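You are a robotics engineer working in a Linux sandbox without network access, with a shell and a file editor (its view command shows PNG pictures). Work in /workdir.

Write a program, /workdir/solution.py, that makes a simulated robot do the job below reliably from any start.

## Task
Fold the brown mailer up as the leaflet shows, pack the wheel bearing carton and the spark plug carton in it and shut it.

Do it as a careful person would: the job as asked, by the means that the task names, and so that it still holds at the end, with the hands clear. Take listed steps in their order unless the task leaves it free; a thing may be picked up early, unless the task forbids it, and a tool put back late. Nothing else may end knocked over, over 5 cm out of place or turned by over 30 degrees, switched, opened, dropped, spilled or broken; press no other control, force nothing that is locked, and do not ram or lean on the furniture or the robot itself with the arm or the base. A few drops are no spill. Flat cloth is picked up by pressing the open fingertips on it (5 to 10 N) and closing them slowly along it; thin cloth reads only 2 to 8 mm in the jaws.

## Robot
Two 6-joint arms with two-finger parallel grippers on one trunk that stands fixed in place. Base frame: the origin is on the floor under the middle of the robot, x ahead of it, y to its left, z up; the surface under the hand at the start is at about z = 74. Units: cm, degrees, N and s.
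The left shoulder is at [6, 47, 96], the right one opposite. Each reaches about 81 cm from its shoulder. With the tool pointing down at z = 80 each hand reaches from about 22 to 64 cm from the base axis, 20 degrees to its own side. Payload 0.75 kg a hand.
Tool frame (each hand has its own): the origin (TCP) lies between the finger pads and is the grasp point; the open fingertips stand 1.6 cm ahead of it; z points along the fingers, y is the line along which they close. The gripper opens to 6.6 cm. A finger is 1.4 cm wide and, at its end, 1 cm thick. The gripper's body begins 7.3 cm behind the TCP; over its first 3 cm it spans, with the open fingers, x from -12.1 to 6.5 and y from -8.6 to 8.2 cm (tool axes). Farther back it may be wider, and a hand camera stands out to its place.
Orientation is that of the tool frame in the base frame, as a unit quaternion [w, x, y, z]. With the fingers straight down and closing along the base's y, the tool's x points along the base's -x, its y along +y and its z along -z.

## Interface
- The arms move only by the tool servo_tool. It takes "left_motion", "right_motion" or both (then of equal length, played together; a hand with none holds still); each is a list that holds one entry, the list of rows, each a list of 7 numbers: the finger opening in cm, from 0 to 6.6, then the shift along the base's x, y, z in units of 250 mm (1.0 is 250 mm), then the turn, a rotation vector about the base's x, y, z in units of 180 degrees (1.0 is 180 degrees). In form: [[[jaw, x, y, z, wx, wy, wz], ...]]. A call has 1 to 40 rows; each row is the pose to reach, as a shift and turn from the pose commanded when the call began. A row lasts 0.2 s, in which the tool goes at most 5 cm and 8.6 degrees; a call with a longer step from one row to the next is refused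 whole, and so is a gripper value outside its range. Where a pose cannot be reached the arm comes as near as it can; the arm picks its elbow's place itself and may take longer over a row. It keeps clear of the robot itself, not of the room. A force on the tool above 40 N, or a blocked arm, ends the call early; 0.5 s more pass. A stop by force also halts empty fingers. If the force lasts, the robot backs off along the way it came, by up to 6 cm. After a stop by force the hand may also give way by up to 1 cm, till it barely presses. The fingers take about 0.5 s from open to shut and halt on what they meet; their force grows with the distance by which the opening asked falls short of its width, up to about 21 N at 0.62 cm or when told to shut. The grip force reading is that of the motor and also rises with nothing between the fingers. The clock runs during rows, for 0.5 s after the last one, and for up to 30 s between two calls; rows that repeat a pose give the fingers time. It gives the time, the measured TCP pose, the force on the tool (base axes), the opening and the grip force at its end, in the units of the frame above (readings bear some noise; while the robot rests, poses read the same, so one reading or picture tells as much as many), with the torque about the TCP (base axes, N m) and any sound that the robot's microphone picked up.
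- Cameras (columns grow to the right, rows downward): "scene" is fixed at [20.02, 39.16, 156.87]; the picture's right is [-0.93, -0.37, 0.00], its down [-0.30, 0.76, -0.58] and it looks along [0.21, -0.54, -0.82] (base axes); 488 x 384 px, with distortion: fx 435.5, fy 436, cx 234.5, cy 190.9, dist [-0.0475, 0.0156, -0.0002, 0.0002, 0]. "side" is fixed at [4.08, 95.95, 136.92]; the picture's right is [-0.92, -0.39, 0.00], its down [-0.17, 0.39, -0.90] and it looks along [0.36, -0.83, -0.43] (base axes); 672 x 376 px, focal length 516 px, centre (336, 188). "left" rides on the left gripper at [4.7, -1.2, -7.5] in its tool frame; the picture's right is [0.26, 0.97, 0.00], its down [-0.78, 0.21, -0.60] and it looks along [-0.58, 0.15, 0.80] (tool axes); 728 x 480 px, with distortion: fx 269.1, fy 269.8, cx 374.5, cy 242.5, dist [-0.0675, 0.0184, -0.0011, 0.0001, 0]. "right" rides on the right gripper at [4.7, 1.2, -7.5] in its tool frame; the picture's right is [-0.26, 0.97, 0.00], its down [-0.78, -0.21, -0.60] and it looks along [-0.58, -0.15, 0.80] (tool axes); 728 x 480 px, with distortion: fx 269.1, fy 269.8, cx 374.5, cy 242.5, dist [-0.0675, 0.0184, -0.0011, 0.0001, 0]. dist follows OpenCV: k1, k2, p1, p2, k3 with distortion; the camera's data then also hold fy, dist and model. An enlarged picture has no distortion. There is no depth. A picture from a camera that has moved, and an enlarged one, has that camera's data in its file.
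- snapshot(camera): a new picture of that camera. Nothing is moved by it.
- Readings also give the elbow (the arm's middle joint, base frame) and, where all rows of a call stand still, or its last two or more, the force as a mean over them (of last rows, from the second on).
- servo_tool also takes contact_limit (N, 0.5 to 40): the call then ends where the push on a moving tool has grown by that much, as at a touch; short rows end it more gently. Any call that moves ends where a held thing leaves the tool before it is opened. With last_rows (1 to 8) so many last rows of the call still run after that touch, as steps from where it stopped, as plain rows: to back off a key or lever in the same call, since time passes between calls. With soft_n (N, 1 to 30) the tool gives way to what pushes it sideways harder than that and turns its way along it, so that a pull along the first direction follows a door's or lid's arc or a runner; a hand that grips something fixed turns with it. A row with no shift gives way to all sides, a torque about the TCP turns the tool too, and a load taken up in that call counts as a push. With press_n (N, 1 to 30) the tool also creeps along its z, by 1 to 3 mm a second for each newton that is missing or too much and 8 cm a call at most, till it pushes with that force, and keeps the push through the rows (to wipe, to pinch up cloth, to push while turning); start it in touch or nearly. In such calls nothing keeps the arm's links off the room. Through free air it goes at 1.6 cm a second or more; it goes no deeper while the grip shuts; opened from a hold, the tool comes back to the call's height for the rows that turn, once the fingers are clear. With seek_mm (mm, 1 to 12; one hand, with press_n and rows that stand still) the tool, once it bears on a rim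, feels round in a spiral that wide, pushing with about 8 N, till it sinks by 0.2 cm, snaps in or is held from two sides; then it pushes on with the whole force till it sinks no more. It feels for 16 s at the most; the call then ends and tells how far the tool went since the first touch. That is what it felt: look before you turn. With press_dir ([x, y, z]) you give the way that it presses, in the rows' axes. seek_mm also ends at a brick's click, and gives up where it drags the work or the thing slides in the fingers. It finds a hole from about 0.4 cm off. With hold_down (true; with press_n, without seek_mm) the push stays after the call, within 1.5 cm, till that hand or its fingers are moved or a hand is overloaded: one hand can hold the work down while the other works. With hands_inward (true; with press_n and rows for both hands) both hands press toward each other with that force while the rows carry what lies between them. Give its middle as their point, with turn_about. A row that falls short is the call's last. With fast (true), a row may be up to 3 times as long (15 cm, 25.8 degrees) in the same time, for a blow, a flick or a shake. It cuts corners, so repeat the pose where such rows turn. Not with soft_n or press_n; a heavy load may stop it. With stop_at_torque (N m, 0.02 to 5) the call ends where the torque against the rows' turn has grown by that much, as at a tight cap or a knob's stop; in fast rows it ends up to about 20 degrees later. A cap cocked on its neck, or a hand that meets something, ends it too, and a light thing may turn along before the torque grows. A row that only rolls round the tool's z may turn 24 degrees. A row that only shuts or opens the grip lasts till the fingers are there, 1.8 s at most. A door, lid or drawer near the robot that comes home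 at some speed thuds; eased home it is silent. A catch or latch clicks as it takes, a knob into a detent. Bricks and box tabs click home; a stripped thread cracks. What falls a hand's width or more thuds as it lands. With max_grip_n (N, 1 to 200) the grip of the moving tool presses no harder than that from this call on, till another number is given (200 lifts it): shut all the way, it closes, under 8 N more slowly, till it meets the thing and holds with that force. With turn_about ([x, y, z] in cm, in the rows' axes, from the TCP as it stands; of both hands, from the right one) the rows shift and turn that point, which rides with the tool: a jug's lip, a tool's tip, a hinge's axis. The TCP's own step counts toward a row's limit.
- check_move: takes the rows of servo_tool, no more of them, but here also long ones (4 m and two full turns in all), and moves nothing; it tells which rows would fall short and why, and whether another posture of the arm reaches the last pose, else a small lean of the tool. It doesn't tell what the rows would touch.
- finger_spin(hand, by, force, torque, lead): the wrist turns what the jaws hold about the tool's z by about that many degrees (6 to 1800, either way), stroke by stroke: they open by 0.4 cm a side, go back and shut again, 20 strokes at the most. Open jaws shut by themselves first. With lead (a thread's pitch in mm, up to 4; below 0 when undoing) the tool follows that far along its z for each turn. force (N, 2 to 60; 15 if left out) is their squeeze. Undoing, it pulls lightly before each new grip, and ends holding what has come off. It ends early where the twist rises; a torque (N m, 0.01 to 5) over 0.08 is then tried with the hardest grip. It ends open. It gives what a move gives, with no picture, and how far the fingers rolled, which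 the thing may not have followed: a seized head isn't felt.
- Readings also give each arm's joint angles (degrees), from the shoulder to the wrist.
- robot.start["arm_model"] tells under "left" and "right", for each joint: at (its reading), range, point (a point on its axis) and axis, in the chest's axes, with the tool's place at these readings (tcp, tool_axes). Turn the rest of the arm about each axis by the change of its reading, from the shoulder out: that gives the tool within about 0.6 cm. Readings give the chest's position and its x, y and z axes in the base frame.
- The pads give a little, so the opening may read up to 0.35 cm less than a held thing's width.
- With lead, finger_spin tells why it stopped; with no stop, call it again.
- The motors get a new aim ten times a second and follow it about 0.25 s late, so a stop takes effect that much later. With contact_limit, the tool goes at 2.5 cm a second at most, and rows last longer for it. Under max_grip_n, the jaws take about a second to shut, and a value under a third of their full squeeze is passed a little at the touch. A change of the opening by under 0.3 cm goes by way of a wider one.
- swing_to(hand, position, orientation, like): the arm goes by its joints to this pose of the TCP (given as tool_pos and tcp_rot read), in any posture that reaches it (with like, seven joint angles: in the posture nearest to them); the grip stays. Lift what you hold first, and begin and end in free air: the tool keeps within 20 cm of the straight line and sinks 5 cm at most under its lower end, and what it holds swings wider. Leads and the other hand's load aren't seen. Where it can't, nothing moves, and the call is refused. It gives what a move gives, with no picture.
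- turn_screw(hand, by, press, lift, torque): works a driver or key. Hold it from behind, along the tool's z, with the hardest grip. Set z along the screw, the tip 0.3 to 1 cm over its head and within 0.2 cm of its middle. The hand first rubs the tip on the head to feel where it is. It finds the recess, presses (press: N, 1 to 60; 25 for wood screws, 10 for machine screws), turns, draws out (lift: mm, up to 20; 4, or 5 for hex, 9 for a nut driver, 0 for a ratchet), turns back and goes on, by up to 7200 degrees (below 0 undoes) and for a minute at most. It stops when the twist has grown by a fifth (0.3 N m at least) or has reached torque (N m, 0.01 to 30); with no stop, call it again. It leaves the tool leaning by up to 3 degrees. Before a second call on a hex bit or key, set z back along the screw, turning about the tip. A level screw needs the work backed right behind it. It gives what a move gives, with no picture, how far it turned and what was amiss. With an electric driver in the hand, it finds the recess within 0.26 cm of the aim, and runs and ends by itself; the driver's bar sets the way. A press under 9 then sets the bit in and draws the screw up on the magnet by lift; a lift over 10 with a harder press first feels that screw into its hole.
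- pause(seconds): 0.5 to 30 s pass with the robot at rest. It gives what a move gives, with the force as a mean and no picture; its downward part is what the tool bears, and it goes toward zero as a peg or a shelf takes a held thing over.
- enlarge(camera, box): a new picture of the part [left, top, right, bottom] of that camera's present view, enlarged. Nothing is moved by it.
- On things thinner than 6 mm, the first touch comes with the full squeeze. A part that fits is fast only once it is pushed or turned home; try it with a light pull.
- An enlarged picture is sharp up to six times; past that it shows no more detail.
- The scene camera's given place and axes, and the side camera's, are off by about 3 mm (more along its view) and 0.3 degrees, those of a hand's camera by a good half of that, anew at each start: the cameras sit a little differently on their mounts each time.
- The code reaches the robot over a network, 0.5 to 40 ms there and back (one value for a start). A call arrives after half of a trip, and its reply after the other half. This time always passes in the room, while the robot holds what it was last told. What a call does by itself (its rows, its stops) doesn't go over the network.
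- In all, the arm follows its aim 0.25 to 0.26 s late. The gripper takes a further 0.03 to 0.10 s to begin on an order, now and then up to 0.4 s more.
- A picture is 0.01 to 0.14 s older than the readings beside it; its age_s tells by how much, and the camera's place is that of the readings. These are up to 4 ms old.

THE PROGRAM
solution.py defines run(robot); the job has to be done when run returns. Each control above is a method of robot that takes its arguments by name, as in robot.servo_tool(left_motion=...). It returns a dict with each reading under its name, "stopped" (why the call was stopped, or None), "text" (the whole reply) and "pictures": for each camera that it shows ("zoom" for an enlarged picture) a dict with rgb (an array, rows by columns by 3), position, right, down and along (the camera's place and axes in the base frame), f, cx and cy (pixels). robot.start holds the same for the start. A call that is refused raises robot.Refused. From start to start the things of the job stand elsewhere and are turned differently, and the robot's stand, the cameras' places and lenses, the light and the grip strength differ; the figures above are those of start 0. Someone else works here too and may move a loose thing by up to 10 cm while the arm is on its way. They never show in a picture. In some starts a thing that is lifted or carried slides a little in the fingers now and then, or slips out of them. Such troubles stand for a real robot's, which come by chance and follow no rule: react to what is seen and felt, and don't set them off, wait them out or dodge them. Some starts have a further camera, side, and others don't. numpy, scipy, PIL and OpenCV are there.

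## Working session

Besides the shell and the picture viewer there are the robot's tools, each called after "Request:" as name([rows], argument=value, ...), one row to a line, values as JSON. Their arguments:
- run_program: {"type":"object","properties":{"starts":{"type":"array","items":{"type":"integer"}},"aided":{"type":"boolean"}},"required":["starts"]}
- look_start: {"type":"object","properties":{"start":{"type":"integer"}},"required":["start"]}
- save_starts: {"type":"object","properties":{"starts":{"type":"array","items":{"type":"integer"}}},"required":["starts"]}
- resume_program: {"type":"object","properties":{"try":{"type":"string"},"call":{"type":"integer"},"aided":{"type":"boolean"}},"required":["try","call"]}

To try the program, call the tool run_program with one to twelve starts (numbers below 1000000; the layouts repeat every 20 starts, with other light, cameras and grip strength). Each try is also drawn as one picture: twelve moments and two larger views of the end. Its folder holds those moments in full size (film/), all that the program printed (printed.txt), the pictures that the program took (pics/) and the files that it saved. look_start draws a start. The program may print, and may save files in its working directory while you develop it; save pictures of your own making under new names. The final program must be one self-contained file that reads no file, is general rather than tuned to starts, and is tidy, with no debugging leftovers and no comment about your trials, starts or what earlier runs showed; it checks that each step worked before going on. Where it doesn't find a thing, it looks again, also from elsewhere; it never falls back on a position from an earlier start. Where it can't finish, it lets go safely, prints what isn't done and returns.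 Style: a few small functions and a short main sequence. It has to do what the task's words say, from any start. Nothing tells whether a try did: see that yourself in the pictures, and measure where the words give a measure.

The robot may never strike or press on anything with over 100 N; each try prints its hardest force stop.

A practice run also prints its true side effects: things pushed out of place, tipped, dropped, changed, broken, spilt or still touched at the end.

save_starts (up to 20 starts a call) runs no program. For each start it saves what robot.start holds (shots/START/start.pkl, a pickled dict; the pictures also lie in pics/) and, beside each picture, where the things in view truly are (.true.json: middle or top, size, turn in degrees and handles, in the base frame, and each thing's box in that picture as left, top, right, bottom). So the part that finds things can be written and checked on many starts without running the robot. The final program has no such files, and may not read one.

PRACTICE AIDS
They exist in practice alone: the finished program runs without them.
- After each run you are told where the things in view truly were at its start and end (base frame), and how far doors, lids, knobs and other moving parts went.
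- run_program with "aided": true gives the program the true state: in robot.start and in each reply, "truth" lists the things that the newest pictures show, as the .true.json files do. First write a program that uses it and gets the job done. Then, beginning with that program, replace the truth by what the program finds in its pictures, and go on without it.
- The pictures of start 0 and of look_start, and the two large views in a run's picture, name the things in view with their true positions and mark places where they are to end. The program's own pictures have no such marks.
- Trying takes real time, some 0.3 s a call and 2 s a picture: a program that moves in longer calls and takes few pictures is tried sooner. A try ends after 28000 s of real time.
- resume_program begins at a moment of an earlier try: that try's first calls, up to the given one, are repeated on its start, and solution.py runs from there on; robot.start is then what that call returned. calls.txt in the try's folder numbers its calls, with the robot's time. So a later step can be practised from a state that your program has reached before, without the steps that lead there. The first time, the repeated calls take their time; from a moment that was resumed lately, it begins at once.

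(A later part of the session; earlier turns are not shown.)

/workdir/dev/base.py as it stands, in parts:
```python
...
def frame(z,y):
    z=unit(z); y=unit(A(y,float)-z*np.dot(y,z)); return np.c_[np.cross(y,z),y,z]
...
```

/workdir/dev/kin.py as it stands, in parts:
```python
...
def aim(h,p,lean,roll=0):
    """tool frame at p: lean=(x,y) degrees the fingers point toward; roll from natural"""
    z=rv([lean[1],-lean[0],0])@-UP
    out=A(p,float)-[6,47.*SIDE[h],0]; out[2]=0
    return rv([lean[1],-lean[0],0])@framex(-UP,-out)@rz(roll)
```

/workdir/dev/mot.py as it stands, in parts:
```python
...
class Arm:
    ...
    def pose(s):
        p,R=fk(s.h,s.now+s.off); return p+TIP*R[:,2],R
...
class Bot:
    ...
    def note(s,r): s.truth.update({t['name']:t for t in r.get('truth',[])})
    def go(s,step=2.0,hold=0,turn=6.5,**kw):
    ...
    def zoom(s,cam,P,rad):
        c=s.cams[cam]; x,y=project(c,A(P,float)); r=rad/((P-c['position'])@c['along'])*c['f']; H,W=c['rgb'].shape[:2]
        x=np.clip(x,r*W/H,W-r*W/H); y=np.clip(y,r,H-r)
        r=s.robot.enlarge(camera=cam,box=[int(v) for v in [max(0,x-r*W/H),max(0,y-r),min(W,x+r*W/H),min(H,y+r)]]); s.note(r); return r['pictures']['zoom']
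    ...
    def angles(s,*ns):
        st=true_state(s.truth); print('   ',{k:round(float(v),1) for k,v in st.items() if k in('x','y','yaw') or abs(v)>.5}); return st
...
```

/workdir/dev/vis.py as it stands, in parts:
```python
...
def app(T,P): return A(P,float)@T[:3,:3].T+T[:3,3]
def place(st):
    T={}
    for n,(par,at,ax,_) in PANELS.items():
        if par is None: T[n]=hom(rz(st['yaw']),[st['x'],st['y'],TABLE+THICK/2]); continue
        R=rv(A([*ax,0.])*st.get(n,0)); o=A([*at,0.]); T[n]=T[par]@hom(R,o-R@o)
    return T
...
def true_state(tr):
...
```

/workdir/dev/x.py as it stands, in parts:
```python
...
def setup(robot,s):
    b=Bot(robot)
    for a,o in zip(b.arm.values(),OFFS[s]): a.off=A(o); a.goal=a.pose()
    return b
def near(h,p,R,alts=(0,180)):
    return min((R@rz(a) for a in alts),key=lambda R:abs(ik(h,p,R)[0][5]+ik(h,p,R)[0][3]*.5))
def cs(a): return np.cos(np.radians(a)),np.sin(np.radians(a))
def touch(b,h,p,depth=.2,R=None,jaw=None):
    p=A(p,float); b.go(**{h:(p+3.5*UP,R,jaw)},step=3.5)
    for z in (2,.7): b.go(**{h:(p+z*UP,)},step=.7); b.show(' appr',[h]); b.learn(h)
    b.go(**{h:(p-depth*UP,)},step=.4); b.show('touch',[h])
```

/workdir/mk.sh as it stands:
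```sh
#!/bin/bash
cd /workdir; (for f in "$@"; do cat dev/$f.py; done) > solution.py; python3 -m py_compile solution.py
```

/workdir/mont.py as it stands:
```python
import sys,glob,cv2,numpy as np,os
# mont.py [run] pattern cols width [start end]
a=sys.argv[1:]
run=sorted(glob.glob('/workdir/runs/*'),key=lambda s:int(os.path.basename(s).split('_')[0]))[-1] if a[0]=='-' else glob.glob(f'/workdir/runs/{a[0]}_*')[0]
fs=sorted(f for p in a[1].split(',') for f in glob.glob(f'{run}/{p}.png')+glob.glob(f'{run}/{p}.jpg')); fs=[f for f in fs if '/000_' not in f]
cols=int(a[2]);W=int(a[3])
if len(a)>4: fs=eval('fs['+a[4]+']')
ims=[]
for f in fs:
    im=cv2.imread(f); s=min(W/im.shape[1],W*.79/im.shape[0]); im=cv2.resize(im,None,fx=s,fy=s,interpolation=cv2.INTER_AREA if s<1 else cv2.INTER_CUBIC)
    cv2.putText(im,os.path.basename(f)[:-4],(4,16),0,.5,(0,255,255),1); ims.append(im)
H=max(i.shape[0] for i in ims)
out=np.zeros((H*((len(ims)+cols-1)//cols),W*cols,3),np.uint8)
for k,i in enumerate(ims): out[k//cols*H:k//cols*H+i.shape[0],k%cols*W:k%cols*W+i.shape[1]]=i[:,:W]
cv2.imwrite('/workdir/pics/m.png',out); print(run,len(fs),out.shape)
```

View /workdir/pics/m.png

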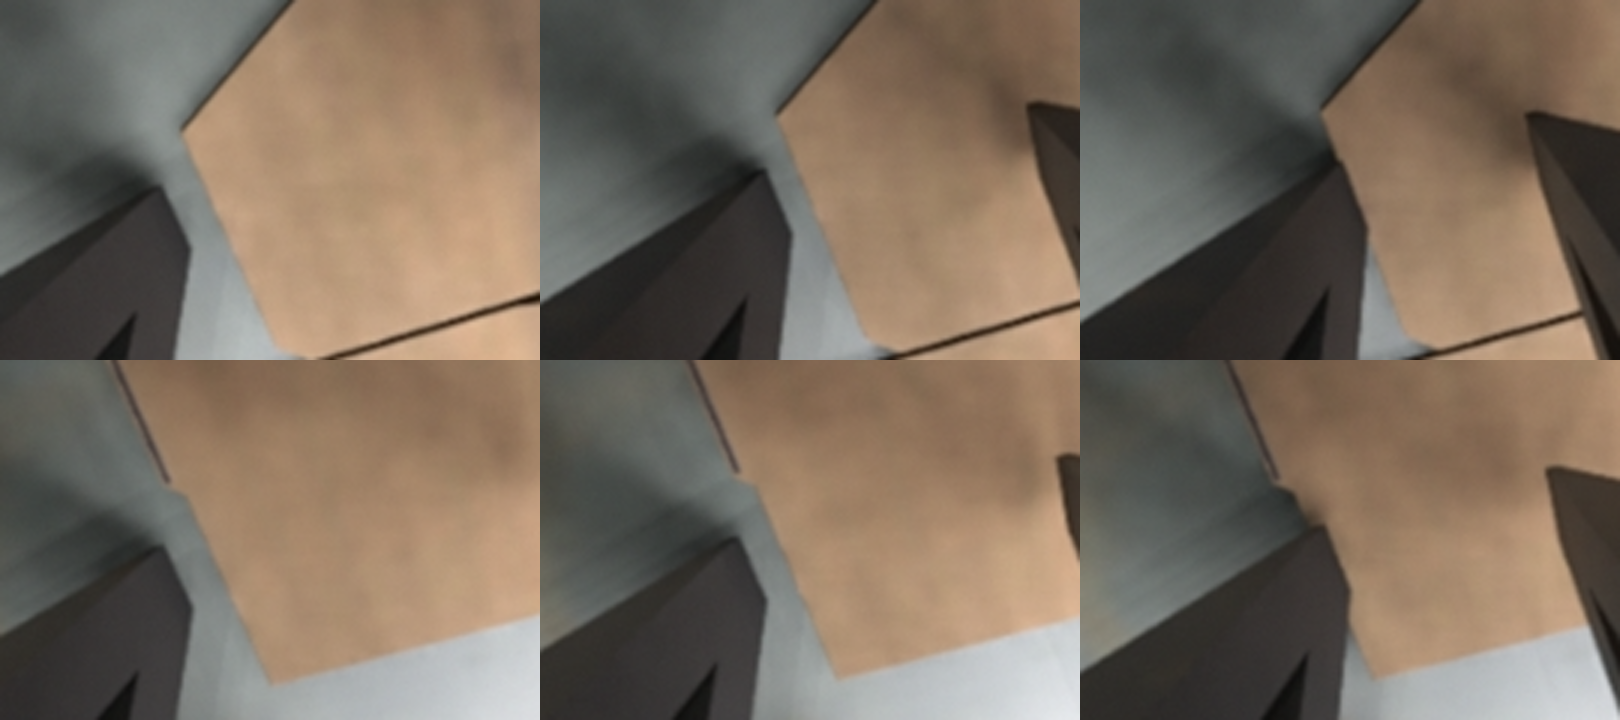

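```bash
cd /workdir; cat > dev/e5.py <<'E'
def run(robot):
    b=setup(robot,18); st=b.angles(); M=place(st)['base']; W=lambda u,v,z:app(M,[u,v,z-THICK/2]); D=lambda *d:M[:3,:3]@d
    p=W(-2,-2,3); touch(b,'left',W(-2,-2,0),.3,aim('left',p,(5,-5)),0); a=b.arm['right']
    for tilt,grip,v0,edge,nm in ((8,5,2.5,20.62,'R'),(35,5,2.5,20.62,'R')):
        b.zoom('scene',W(0,0,0),20); st=b.angles(); M=place(st)['base']; jaw=5
        c,s=cs(tilt); p=W(edge,v0,3); R=near('right',p,frame(D(-s,0,-c),D(1,0,0))); sg=np.sign(R[:,1]@D(1,0,0))
        o=-R[:,1]*sg*jaw/2
        def rep(t):
            p,Q=a.pose(); f=p+Q[:,1]*sg*a.opening/2; st=true_state(b.truth); f=app(np.linalg.inv(place(st)['base']),f)+[0,0,.08]
            print(t,'t%.0f'%b.r['t'],f,a.opening,b.r['right_finger_force'],a.force,st['outerR'],st['topR'],st['innerR'])
        touch(b,'right',W(edge+.2,v0,0)+o,.0,R,jaw); rep('down')
        b.go(right=(W(edge+.2,v0,0.05)+o,),step=.2); rep('flip')
        b.go(right=(None,None,0),max_grip_n=grip); rep('shut')
        for z in (.05,.1,.15,.2,.3,.4,.5,.7,1):
            b.go(right=(W(edge+.2,v0,z)+o,),step=.1); rep(z)
            if z in(.05,.2,.4): b.note(robot.enlarge(camera='right',box=[270,150,430,255]))
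        b.go(right=(None,None,5)); b.go(right=(W(edge,v0,6),))
E
./mk.sh base kin vis mot x e5
```

```text
(no output)
```

Request:
run_program(starts=[18], aided=true)

```text
start 18: the program ran to its end; ended at 51 s after 46 calls; force stops 0; side effects: mailer is still touched; picture: runs/011_start18/film.png
truly, at the start (base frame, cm): brown mailer middle [33.3, -0.6, 74.1], turned -94.0 degrees; wheel bearing carton middle [47.2, -22.3, 74.8], turned 144.0 degrees; brown mailer inside top [33.7, -0.6, 74.2], turned -94.0 degrees; spark plug carton middle [37.2, -27.0, 75.0], turned 60.0 degrees; brown mailer back wall middle [40.8, -1.1, 74.1], turned to -0.0 degrees (shut 90.0, open 0.0); brown mailer left outer wall middle [34.0, 10.9, 74.1], turned to -0.0 degrees (shut 90.0, open 0.0); brown mailer left back ear middle [41.3, 9.2, 74.1], turned to 0.0 degrees (shut 90.0, open 0.0); brown mailer right inner wall middle [32.1, -18.4, 74.1], turned to -0.0 degrees (shut 90.0, open 0.0); brown mailer front wall middle [25.8, -0.1, 74.1], turned to 0.0 degrees (shut 90.0, open 0.0); brown mailer left wall top middle [34.2, 14.1, 74.1], turned to -0.0 degrees (shut 90.0, open 0.0); brown mailer left front ear middle [26.6, 10.2, 74.1], turned to -0.0 degrees (shut 90.0, open 0.0); brown mailer right wall top middle [32.3, -15.3, 74.1], turned to -0.0 degrees (shut 90.0, open 0.0); brown mailer right lid wing middle [47.6, -11.5, 74.1], turned to 0.0 degrees (shut 90.0, open 0.0); brown mailer left inner wall middle [34.4, 17.2, 74.1], turned to -0.0 degrees (shut 90.0, open 0.0); brown mailer lid middle [48.2, -1.6, 74.1], turned to -0.0 degrees (shut 90.0, open 0.0); brown mailer right back ear middle [39.9, -11.4, 74.1], turned to 0.0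 degrees (shut 90.0, open 0.0)
truly, at the end (base frame, cm): brown mailer middle [33.5, -1.1, 74.1], turned -94.0 degrees; wheel bearing carton middle [47.2, -22.3, 74.8], turned 144.0 degrees; brown mailer inside top [33.9, -1.1, 74.2], turned -94.0 degrees; spark plug carton middle [37.2, -27.0, 75.0], turned 60.0 degrees; brown mailer front wall middle [26.0, -0.6, 74.1], turned to 0.0 degrees (shut 90.0, open 0.0); brown mailer right inner wall middle [32.3, -18.9, 74.1], turned to -0.0 degrees (shut 90.0, open 0.0); brown mailer left front ear middle [26.8, 9.7, 74.1], turned to 0.0 degrees (shut 90.0, open 0.0); brown mailer left outer wall middle [34.3, 10.4, 74.1], turned to 0.0 degrees (shut 90.0, open 0.0); brown mailer right wall top middle [32.5, -15.8, 74.1], turned to -0.0 degrees (shut 90.0, open 0.0); brown mailer back wall middle [41.0, -1.6, 74.1], turned to -0.0 degrees (shut 90.0, open 0.0); brown mailer right outer wall middle [32.8, -12.6, 74.1], turned to 0.0 degrees (shut 90.0, open 0.0); brown mailer left back ear middle [41.5, 8.7, 74.1], turned to 0.0 degrees (shut 90.0, open 0.0); brown mailer left wall top middle [34.5, 13.6, 74.1], turned to -0.0 degrees (shut 90.0, open 0.0); brown mailer right front ear middle [25.5, -10.9, 74.1], turned to 0.0 degrees (shut 90.0, open 0.0); brown mailer right back ear middle [40.2, -11.9, 74.1], turned to 0.0 degrees (shut 90.0, open 0.0); brown mailer left inner wall middle [34.7, 16.7, 74.1], turned to -0.0 degrees (shut 90.0, open 0.0)
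truly, parts that move: brown mailer back wall turns from 90 (shut) to 0 (open) degrees: -0 at the start, -0 to -0 on the way, -0 at the end; brown mailer left outer wall turns from 90 (shut) to 0 (open) degrees: -0 at the start, -0 to -0 on the way, 0 at the end; brown mailer left back ear turns from 90 (shut) to 0 (open) degrees: 0 at the start, 0 to 0 on the way, 0 at the end; brown mailer right inner wall turns from 90 (shut) to 0 (open) degrees: -0 at the start, -0 to -0 on the way, -0 at the end; brown mailer front wall turns from 90 (shut) to 0 (open) degrees: 0 at the start, 0 to 0 on the way, 0 at the end; brown mailer left wall top turns from 90 (shut) to 0 (open) degrees: -0 at the start, -0 to -0 on the way, -0 at the end; brown mailer left front ear turns from 90 (shut) to 0 (open) degrees: -0 at the start, -0 to -0 on the way, 0 at the end; brown mailer right wall top turns from 90 (shut) to 0 (open) degrees: -0 at the start, -0 to -0 on the way, -0 at the end
    {'x': 33.3, 'y': -0.6, 'yaw': -93.7}
 appr t4 |l [31.   2.2 75.7] e[-0.4  0.7 -0.3] F[-1.  1.  4.] j0.0
 appr t5 |l [31.2  1.9 74.5] e[-0.2  0.4 -0.2] F[-3.  7.  5.] j0.0
touch t6 |l [31.4  1.5 74.2] e[ 0.  -0.1  0.5] F[-7. 14. 11.] j0.0
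    {'x': 33.3, 'y': -0.7, 'yaw': -93.8}
 appr t10 |r [ 34.3 -19.4  76.3] e[-0.3 -0.1 -0. ] F[3. 2. 4.] j5.0
 appr t11 |r [ 34.2 -19.4  74.9] e[-0.4 -0.2 -0.2] F[-3. -2.  5.] j5.0
touch t12 |r [ 34.3 -19.4  74.3] e[-0.3 -0.2 -0. ] F[-10.  -8.   9.] j5.0
down t12 [20.95  2.12  0.02] 5.02 0.8 [-9.8 -7.9  9.2] 0.0 -0.0 -0.0
flip t13 [20.99  2.01  0.02] 5.02 0.0 [-4.5 -2.4 -6.5] 0.0 -0.0 -0.0
shut t17 [18.36  2.16  0.45] 0.0 19.1 [-0.6  0.2 -6.4] 0.0 -0.0 -0.0
0.05 t18 [18.34  2.18  0.47] 0.0 19.2 [-0.8 -0.9 -6.4] 0.0 -0.0 -0.0
0.1 t19 [18.33  2.19  0.49] 0.0 19.6 [-1.   0.1 -5.8] 0.0 -0.0 -0.0
0.15 t20 [18.32  2.22  0.52] 0.0 19.3 [-1.2 -1.  -6.4] 0.0 -0.0 -0.0
0.2 t21 [18.31  2.22  0.54] 0.0 19.1 [ 2.   2.1 -7.8] 0.0 -0.0 -0.0
0.3 t22 [18.34  2.19  0.54] 0.0 18.7 [-1.8  0.3 -7.1] 0.0 -0.0 -0.0
0.4 t23 [18.36  2.16  0.56] 0.0 19.4 [ 0.1  1.1 -8.4] 0.0 -0.0 -0.0
0.5 t24 [18.43  2.09  0.6 ] 0.0 19.0 [ 0.2 -0.1 -8.3] 0.0 -0.0 -0.0
0.7 t25 [18.35  2.14  0.83] 0.0 20.0 [ 0.6  1.3 -8.1] 0.0 -0.0 -0.0
1 t27 [18.42  2.12  1.16] 0.0 19.2 [-1.5 -0.7 -8.6] 0.0 -0.0 -0.0
    {'x': 33.5, 'y': -1.0, 'yaw': -93.7}
 appr t32 |r [ 35.2 -19.9  77.7] e[0.4 0.  0.2] F[-0. -0.  5.] j5.0
 appr t33 |r [ 34.9 -20.   76.2] e[ 0.1 -0.   0.1] F[-5. -3.  5.] j5.0
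touch t34 |r [ 35.  -19.9  75.8] e[0.3 0.  0.4] F[-7. -7. 18.] j5.0
down t34 [20.75  2.78  0.41] 4.99 0.0 [-6.7 -7.2 18.4] 0.0 -0.0 -0.0
flip t35 [20.74  2.76  0.42] 4.97 0.1 [ 1.3  0.5 -2.7] 0.0 -0.0 -0.0
shut t39 [18.69  2.72  1.88] 0.01 9.0 [ 0.3  1.  -2.9] 0.0 -0.0 -0.0
0.05 t40 [18.63  2.79  1.94] 0.01 9.4 [ 1.3 -0.6 -2.2] 0.0 -0.0 -0.0
0.1 t41 [18.59  2.77  1.96] 0.01 9.3 [ 5.7  1.2 -4.3] 0.0 -0.0 -0.0
0.15 t42 [18.57  2.57  1.93] 0.01 9.4 [ 5.2  2.6 -4.4] 0.0 -0.0 -0.0
0.2 t43 [18.55  2.53  1.94] 0.01 9.7 [ 6.4  4.2 -3.6] 0.0 -0.0 -0.0
0.3 t44 [18.66  2.37  1.85] 0.01 9.3 [ 7.3  5.  -6.9] 0.0 -0.0 -0.0
0.4 t45 [18.72  2.29  1.85] 0.01 9.3 [ 5.7  3.3 -7.2] 0.0 -0.0 -0.0
0.5 t46 [18.73  2.26  1.85] 0.01 9.5 [ 8.2  3.8 -8.1] 0.0 -0.0 -0.0
0.7 t47 [18.76  2.22  1.96] 0.01 9.3 [ 8.6  4.9 -8.9] 0.0 -0.0 -0.0
1 t49 [18.78  2.24  2.25] 0.01 9.4 [ 7.7  3.5 -8.5] 0.0 -0.0 -0.0
```

```bash
cd /workdir; python3 mont.py - 'pics/*' 4 480
```

```text
/workdir/runs/011_start18 8 (758, 1920, 3)
```

View /workdir/pics/m.png

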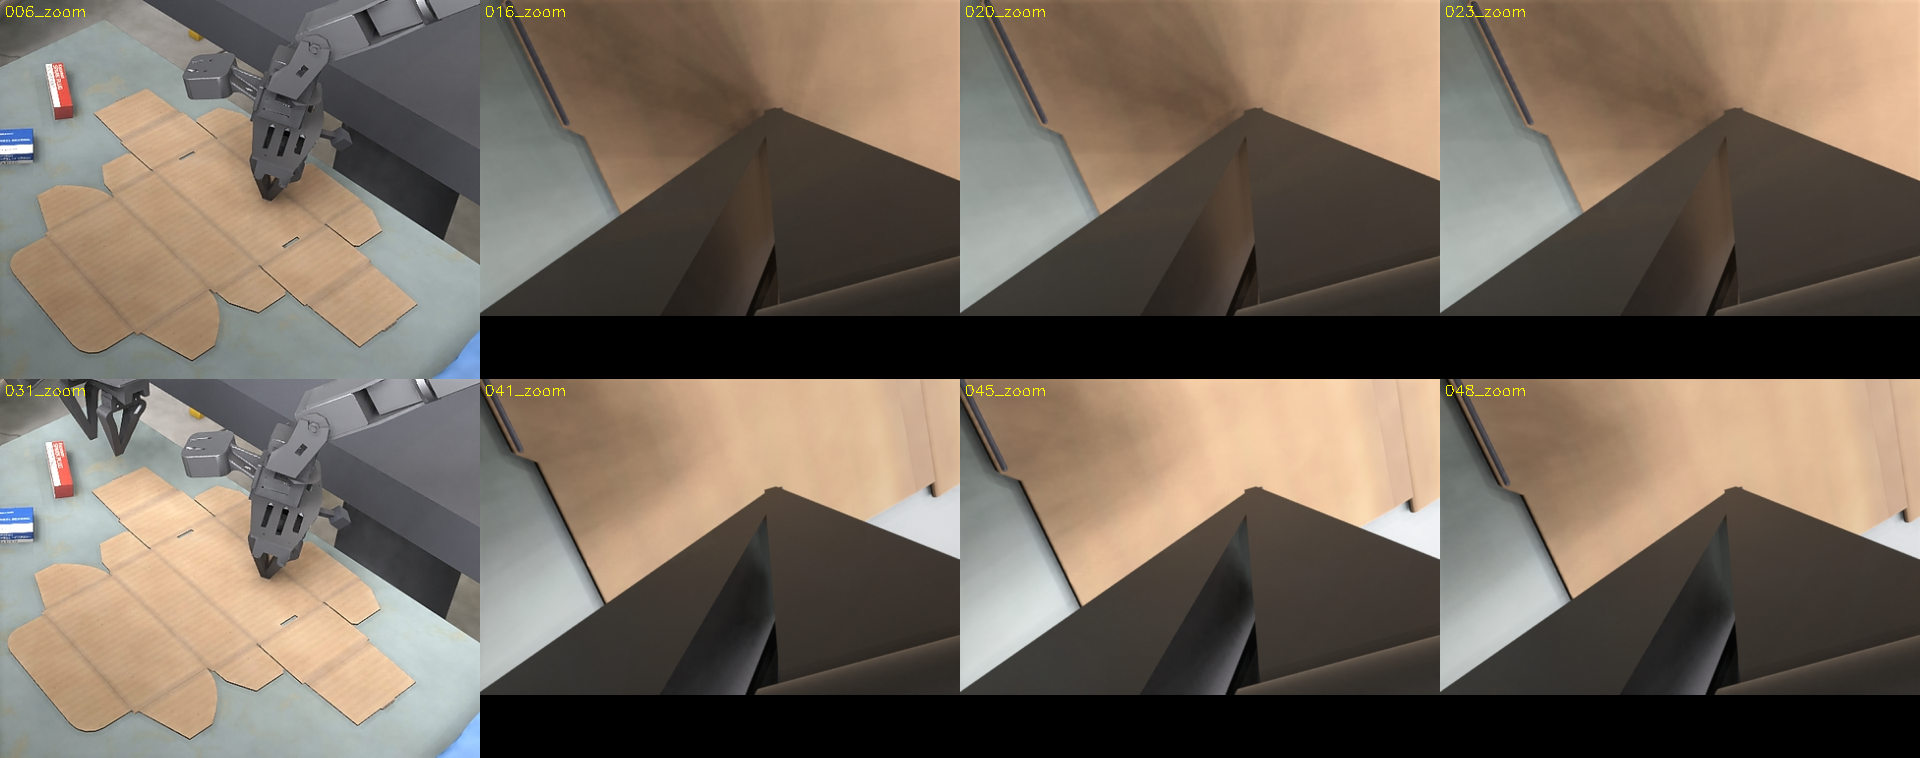

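```bash
cd /workdir && ls -la . dev runs && cat dev/base.py dev/kin.py dev/mot.py dev/x.py
```

```text
.:
total 65916
drwxr-xr-x  8 agent agent     4096 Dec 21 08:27 .
drwxr-xr-x 22 root  root      4096 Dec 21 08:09 ..
drwxr-xr-x  2 agent agent     4096 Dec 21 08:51 __pycache__
-rw-r--r--  1 agent agent 67420725 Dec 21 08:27 calfit.pkl
drwxr-xr-x  2 agent agent     4096 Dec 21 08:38 dev
-rw-r--r--  1 agent agent      895 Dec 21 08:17 geo.py
-rwxr-xr-x  1 agent agent      114 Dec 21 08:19 mk.sh
-rw-r--r--  1 agent agent      980 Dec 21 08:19 mont.py
drwxr-xr-x  2 agent agent     4096 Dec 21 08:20 pics
-rw-r--r--  1 agent agent      954 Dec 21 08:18 rect.py
drwxr-xr-x 13 agent agent     4096 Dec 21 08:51 runs
drwxr-xr-x 22 agent agent     4096 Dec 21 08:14 shots
-rw-r--r--  1 agent agent    16508 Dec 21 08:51 solution.py
drwxr-xr-x  3 agent agent     4096 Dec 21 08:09 start0
-rw-r--r--  1 agent agent      527 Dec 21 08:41 t.py

dev:
total 60
drwxr-xr-x 2 agent agent 4096 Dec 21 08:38 .
drwxr-xr-x 8 agent agent 4096 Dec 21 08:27 ..
-rw-r--r-- 1 agent agent  538 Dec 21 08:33 base.py
-rw-r--r-- 1 agent agent  812 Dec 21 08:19 e1.py
-rw-r--r-- 1 agent agent  867 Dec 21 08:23 e2.py
-rw-r--r-- 1 agent agent  732 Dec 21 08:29 e3.py
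-rw-r--r-- 1 agent agent 1225 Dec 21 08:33 e4.py
-rw-r--r-- 1 agent agent 1247 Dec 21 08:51 e5.py
-rw-r--r-- 1 agent agent 1377 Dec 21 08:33 kin.py
-rw-r--r-- 1 agent agent 4712 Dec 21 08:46 mot.py
-rw-r--r-- 1 agent agent 3337 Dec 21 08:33 old_base.py
-rw-r--r-- 1 agent agent 7930 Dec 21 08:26 vis.py
-rw-r--r-- 1 agent agent  704 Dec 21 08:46 x.py

runs:
total 52
drwxr-xr-x 13 agent agent 4096 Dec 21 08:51 .
drwxr-xr-x  8 agent agent 4096 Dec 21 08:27 ..
drwxr-xr-x  4 agent agent 4096 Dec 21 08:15 002_start5
drwxr-xr-x  4 agent agent 4096 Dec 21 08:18 003_start13
drwxr-xr-x  4 agent agent 4096 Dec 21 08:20 004_start13
drwxr-xr-x  4 agent agent 4096 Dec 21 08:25 005_start18
drwxr-xr-x  4 agent agent 4096 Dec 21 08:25 005_start4
drwxr-xr-x  4 agent agent 4096 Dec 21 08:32 006_start4
drwxr-xr-x  4 agent agent 4096 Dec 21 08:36 007_start4
drwxr-xr-x  4 agent agent 4096 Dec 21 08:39 008_start18
drwxr-xr-x  4 agent agent 4096 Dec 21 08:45 009_start18
drwxr-xr-x  4 agent agent 4096 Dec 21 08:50 010_start18
drwxr-xr-x  4 agent agent 4096 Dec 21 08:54 011_start18
import numpy as np, json, pickle, cv2
from scipy.spatial.transform import Rotation as Rot
np.set_printoptions(precision=2,suppress=True,linewidth=200)
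A=np.array
def unit(v):
    v=A(v,float); return v/np.linalg.norm(v)
def rv(v): return Rot.from_rotvec(v,degrees=True).as_matrix()
def vr(R): return Rot.from_matrix(R).as_rotvec(degrees=True)
def frame(z,y):
    z=unit(z); y=unit(A(y,float)-z*np.dot(y,z)); return np.c_[np.cross(y,z),y,z]
def framex(z,x):
    z=unit(z); x=unit(A(x,float)-z*np.dot(x,z)); return np.c_[x,np.cross(z,x),z]
SIDE={'left':1,'right':-1}
UP=A([0,0,1.])
def rx(a): return rv([a,0,0])
def ry(a): return rv([0,a,0])
def rz(a): return rv([0,0,a])
FLANGE=A([[0,0,1.],[0,1,0],[-1,0,0]])
def fk(h,q,full=False):
    s=SIDE[h]; S=A([6,47.*s,96])
    R1=rz(-s*q[0]); R2=R1@ry(q[1]); E=S+R2@[6,0,30]
    R3=R2@ry(q[2]-90); W=E+R3@[30,0,0]
    R4=R3@rx(-s*q[3]); R5=R4@ry(q[4]); R=R5@rx(-s*q[5])@FLANGE
    p=W+20*R[:,2]
    if full: return p,R,A([S,S,E,W,W,W]),A([-s*UP,R1[:,1],R1[:,1],-s*R3[:,0],R4[:,1],-s*R[:,2]])
    return p,R
def ik(h,p,R):
    s=SIDE[h]; d=p-20*R[:,2]-[6,47.*s,96]; r=np.hypot(d[0],d[1]); D=np.linalg.norm(d); L=np.hypot(6,30)
    az=np.degrees(np.arctan2(d[1],d[0]))
    a=np.degrees(np.arccos(np.clip((L*L+D*D-900)/(2*L*D),-1,1))); g=np.degrees(np.arccos(np.clip((D*D-L*L-900)/(60*L),-1,1)))
    q1=90-np.degrees(np.arctan2(d[2],r))-a-11.31; q2=g+11.31
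    M=(rz(az)@ry(q1+q2-90)).T@R@FLANGE.T
    return A([-s*az,q1,q2,-s*np.degrees(np.arctan2(M[1,0],-M[2,0])),np.degrees(np.arccos(np.clip(M[0,0],-1,1))),-s*np.degrees(np.arctan2(M[0,1],M[0,2]))]),D
def joints(r,h): return np.delete(A(r[h+'_joint angles']),2)
def aim(h,p,lean,roll=0):
    """tool frame at p: lean=(x,y) degrees the fingers point toward; roll from natural"""
    z=rv([lean[1],-lean[0],0])@-UP
    out=A(p,float)-[6,47.*SIDE[h],0]; out[2]=0
    return rv([lean[1],-lean[0],0])@framex(-UP,-out)@rz(roll)
PLAY=A([.17,1.1,.4,.35,.38,.3]); TIP=1.6
def reading(r,h):
    w,x,y,z=r[h+'_tcp_rot']; return A(r[h+'_tool_pos']),Rot.from_quat([x,y,z,w]).as_matrix()
class Arm:
    def __init__(s,h,r):
        s.h=h; s.off=np.zeros(6); s.cam=np.zeros(6); s.cmd=reading(r,h); s.slack=np.zeros(6); s.bias=np.zeros(6)
        s.jaw=float(np.clip(r[h+'_opening'],0,6.6)); s.read(r); s.goal=s.pose(); s.q=s.now.copy()
    def read(s,r): s.now=ik(s.h,*reading(r,s.h))[0]; s.opening=r[s.h+'_opening']; s.force=A(r[s.h+'_force'])
    def pose(s):
        p,R=fk(s.h,s.now+s.off); return p+TIP*R[:,2],R
    def camera(s):
        p,R=fk(s.h,s.now+s.off); return hom(R,p)@mount(s.h)@hom(rv(s.cam[3:]),s.cam[:3])
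    def order(s,p,R,tense=False):
        q,D=ik(s.h,p-TIP*R[:,2],R); q=q-s.off
        if D>60.2 or q[4]>124 or q[4]<8 or abs(q[5])>172 or abs(q[3])>170 or q[1]>68: print('REACH',s.h,q,D)
        s.slack=np.clip(s.slack+(q-s.q)/.04,-1,1); q0=s.q; s.q=q; play=PLAY.copy(); play[1]=.48+.0125*D
        P,Q=fk(s.h,(q0 if tense else q)+play*s.slack*(.8 if tense else 1))
        if tense: s.q=q0
        return P+s.bias[:3],rv(s.bias[3:])@Q
    def error(s):
        p,R=s.pose(); return np.r_[s.goal[0]-p,vr(s.goal[1]@R.T)]
class Bot:
    def __init__(s,robot):
        s.robot=robot; s.r=robot.start; s.arm={h:Arm(h,s.r) for h in SIDE}; s.cams=dict(robot.start['pictures']); s.truth={}; s.note(s.r)
    def note(s,r): s.truth.update({t['name']:t for t in r.get('truth',[])})
    def go(s,step=2.0,hold=0,turn=6.5,**kw):
        paths={}
        for h,a in s.arm.items():
            w=kw.pop(h,None)
            if w is None: continue
            L=paths[h]=[(*a.goal,a.jaw)]
            for q in [w] if isinstance(w,tuple) else w:
                L.append(tuple(c if v is None else A(v,float) for v,c in zip((*q,None,None),L[-1])))
        n=max(map(len,paths.values())); rows={h:[] for h in paths}
        for L in paths.values(): L+=[L[-1]]*(n-len(L))
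        for i in range(n-1):
            k=int(np.ceil(max(max(np.linalg.norm(L[i+1][0]-L[i][0])/step,np.linalg.norm(vr(L[i+1][1]@L[i][1].T))/turn,1e-3) for L in paths.values())))
            for h,L in paths.items():
                a,b=L[i],L[i+1]; d=vr(b[1]@a[1].T)
                rows[h]+=[(a[0]+t*(b[0]-a[0]),rv(d*t)@a[1],float(b[2])) for t in np.arange(1,k+1)/k]
        cmds={h:[(*s.arm[h].cmd,0)]+([(*s.arm[h].order(*L[0][:2],True),L[0][2])] if step<1 else [])+[(*s.arm[h].order(p,R),j) for p,R,j in L+[L[-1]]*hold] for h,L in rows.items()}
        fine={h:[] for h in cmds}
        for i in range(len(cmds[h:=next(iter(cmds))])-1):
            k=int(np.ceil(max(max(np.linalg.norm(L[i+1][0]-L[i][0])/4.9,np.linalg.norm(vr(L[i+1][1]@L[i][1].T))/8.4,1e-3) for L in cmds.values())))
            for h,L in cmds.items():
                a,b=L[i],L[i+1]; d=vr(b[1]@a[1].T)
                fine[h]+=[(a[0]+t*(b[0]-a[0]),rv(d*t)@a[1],b[2]) for t in np.arange(1,k+1)/k]
        for i in range(0,len(fine[h]),40):
            args={h+'_motion':[[[j,*((p-s.arm[h].cmd[0])/25).tolist(),*(vr(R@s.arm[h].cmd[1].T)/180).tolist()] for p,R,j in L[i:i+40]]] for h,L in fine.items()}
            s.r=s.robot.servo_tool(**args,**kw); s.note(s.r)
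            for a in s.arm.values(): a.read(s.r)
            for h,L in fine.items():
                a=s.arm[h]; p,R,a.jaw=L[i:i+40][-1]; a.cmd=(p,R); a.goal=rows[h][-1][:2]
            short=[l for l in s.r['text'].split('\n') if 'short' in l]
            if s.r['stopped'] or short:
                print('STOP',s.r['stopped'],short)
                for h in fine: a=s.arm[h]; a.cmd=reading(s.r,h); a.goal=a.pose(); a.q=a.now.copy(); a.slack*=0; a.bias*=0
                return False
        return True
    def learn(s,*hs):
        for h in hs: s.arm[h].bias+=.8*s.arm[h].error()
    def show(s,tag,hs=('left','right')):
        o=tag+' t%.0f'%s.r['t']
        for h in hs:
            a=s.arm[h]; o+=f" |{h[0]} {a.pose()[0].round(1)} e{-a.error()[:3].round(1)} F{a.force.round()} j{a.opening:.1f}"
        print(o)
    def zoom(s,cam,P,rad):
        c=s.cams[cam]; x,y=project(c,A(P,float)); r=rad/((P-c['position'])@c['along'])*c['f']; H,W=c['rgb'].shape[:2]
        x=np.clip(x,r*W/H,W-r*W/H); y=np.clip(y,r,H-r)
        r=s.robot.enlarge(camera=cam,box=[int(v) for v in [max(0,x-r*W/H),max(0,y-r),min(W,x+r*W/H),min(H,y+r)]]); s.note(r); return r['pictures']['zoom']
    def snap(s,cam):
        r=s.robot.snapshot(camera=cam); s.note(r); return r['pictures'][cam]
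    def angles(s,*ns):
        st=true_state(s.truth); print('   ',{k:round(float(v),1) for k,v in st.items() if k in('x','y','yaw') or abs(v)>.5}); return st
def park(b,*hs): 
    b.go(**{h:(p:=A([28,34.*SIDE[h],100]),aim(h,p,(0,0))) for h in hs},step=4.5)
OFFS={18:([0.12,-0.19,0.1,0.53,-0.66,-2.82],[1.28,0.14,0.33,-2.15,-1.92,-0.6]),4:([-0.05,0.17,-0.19,0.22,-0.03,-2.69],[-0.22,-0.18,0.61,1.04,-0.92,1.98])}
def setup(robot,s):
    b=Bot(robot)
    for a,o in zip(b.arm.values(),OFFS[s]): a.off=A(o); a.goal=a.pose()
    return b
def near(h,p,R,alts=(0,180)):
    return min((R@rz(a) for a in alts),key=lambda R:abs(ik(h,p,R)[0][5]+ik(h,p,R)[0][3]*.5))
def cs(a): return np.cos(np.radians(a)),np.sin(np.radians(a))
def touch(b,h,p,depth=.2,R=None,jaw=None):
    p=A(p,float); b.go(**{h:(p+3.5*UP,R,jaw)},step=3.5)
    for z in (2,.7): b.go(**{h:(p+z*UP,)},step=.7); b.show(' appr',[h]); b.learn(h)
    b.go(**{h:(p-depth*UP,)},step=.4); b.show('touch',[h])
```

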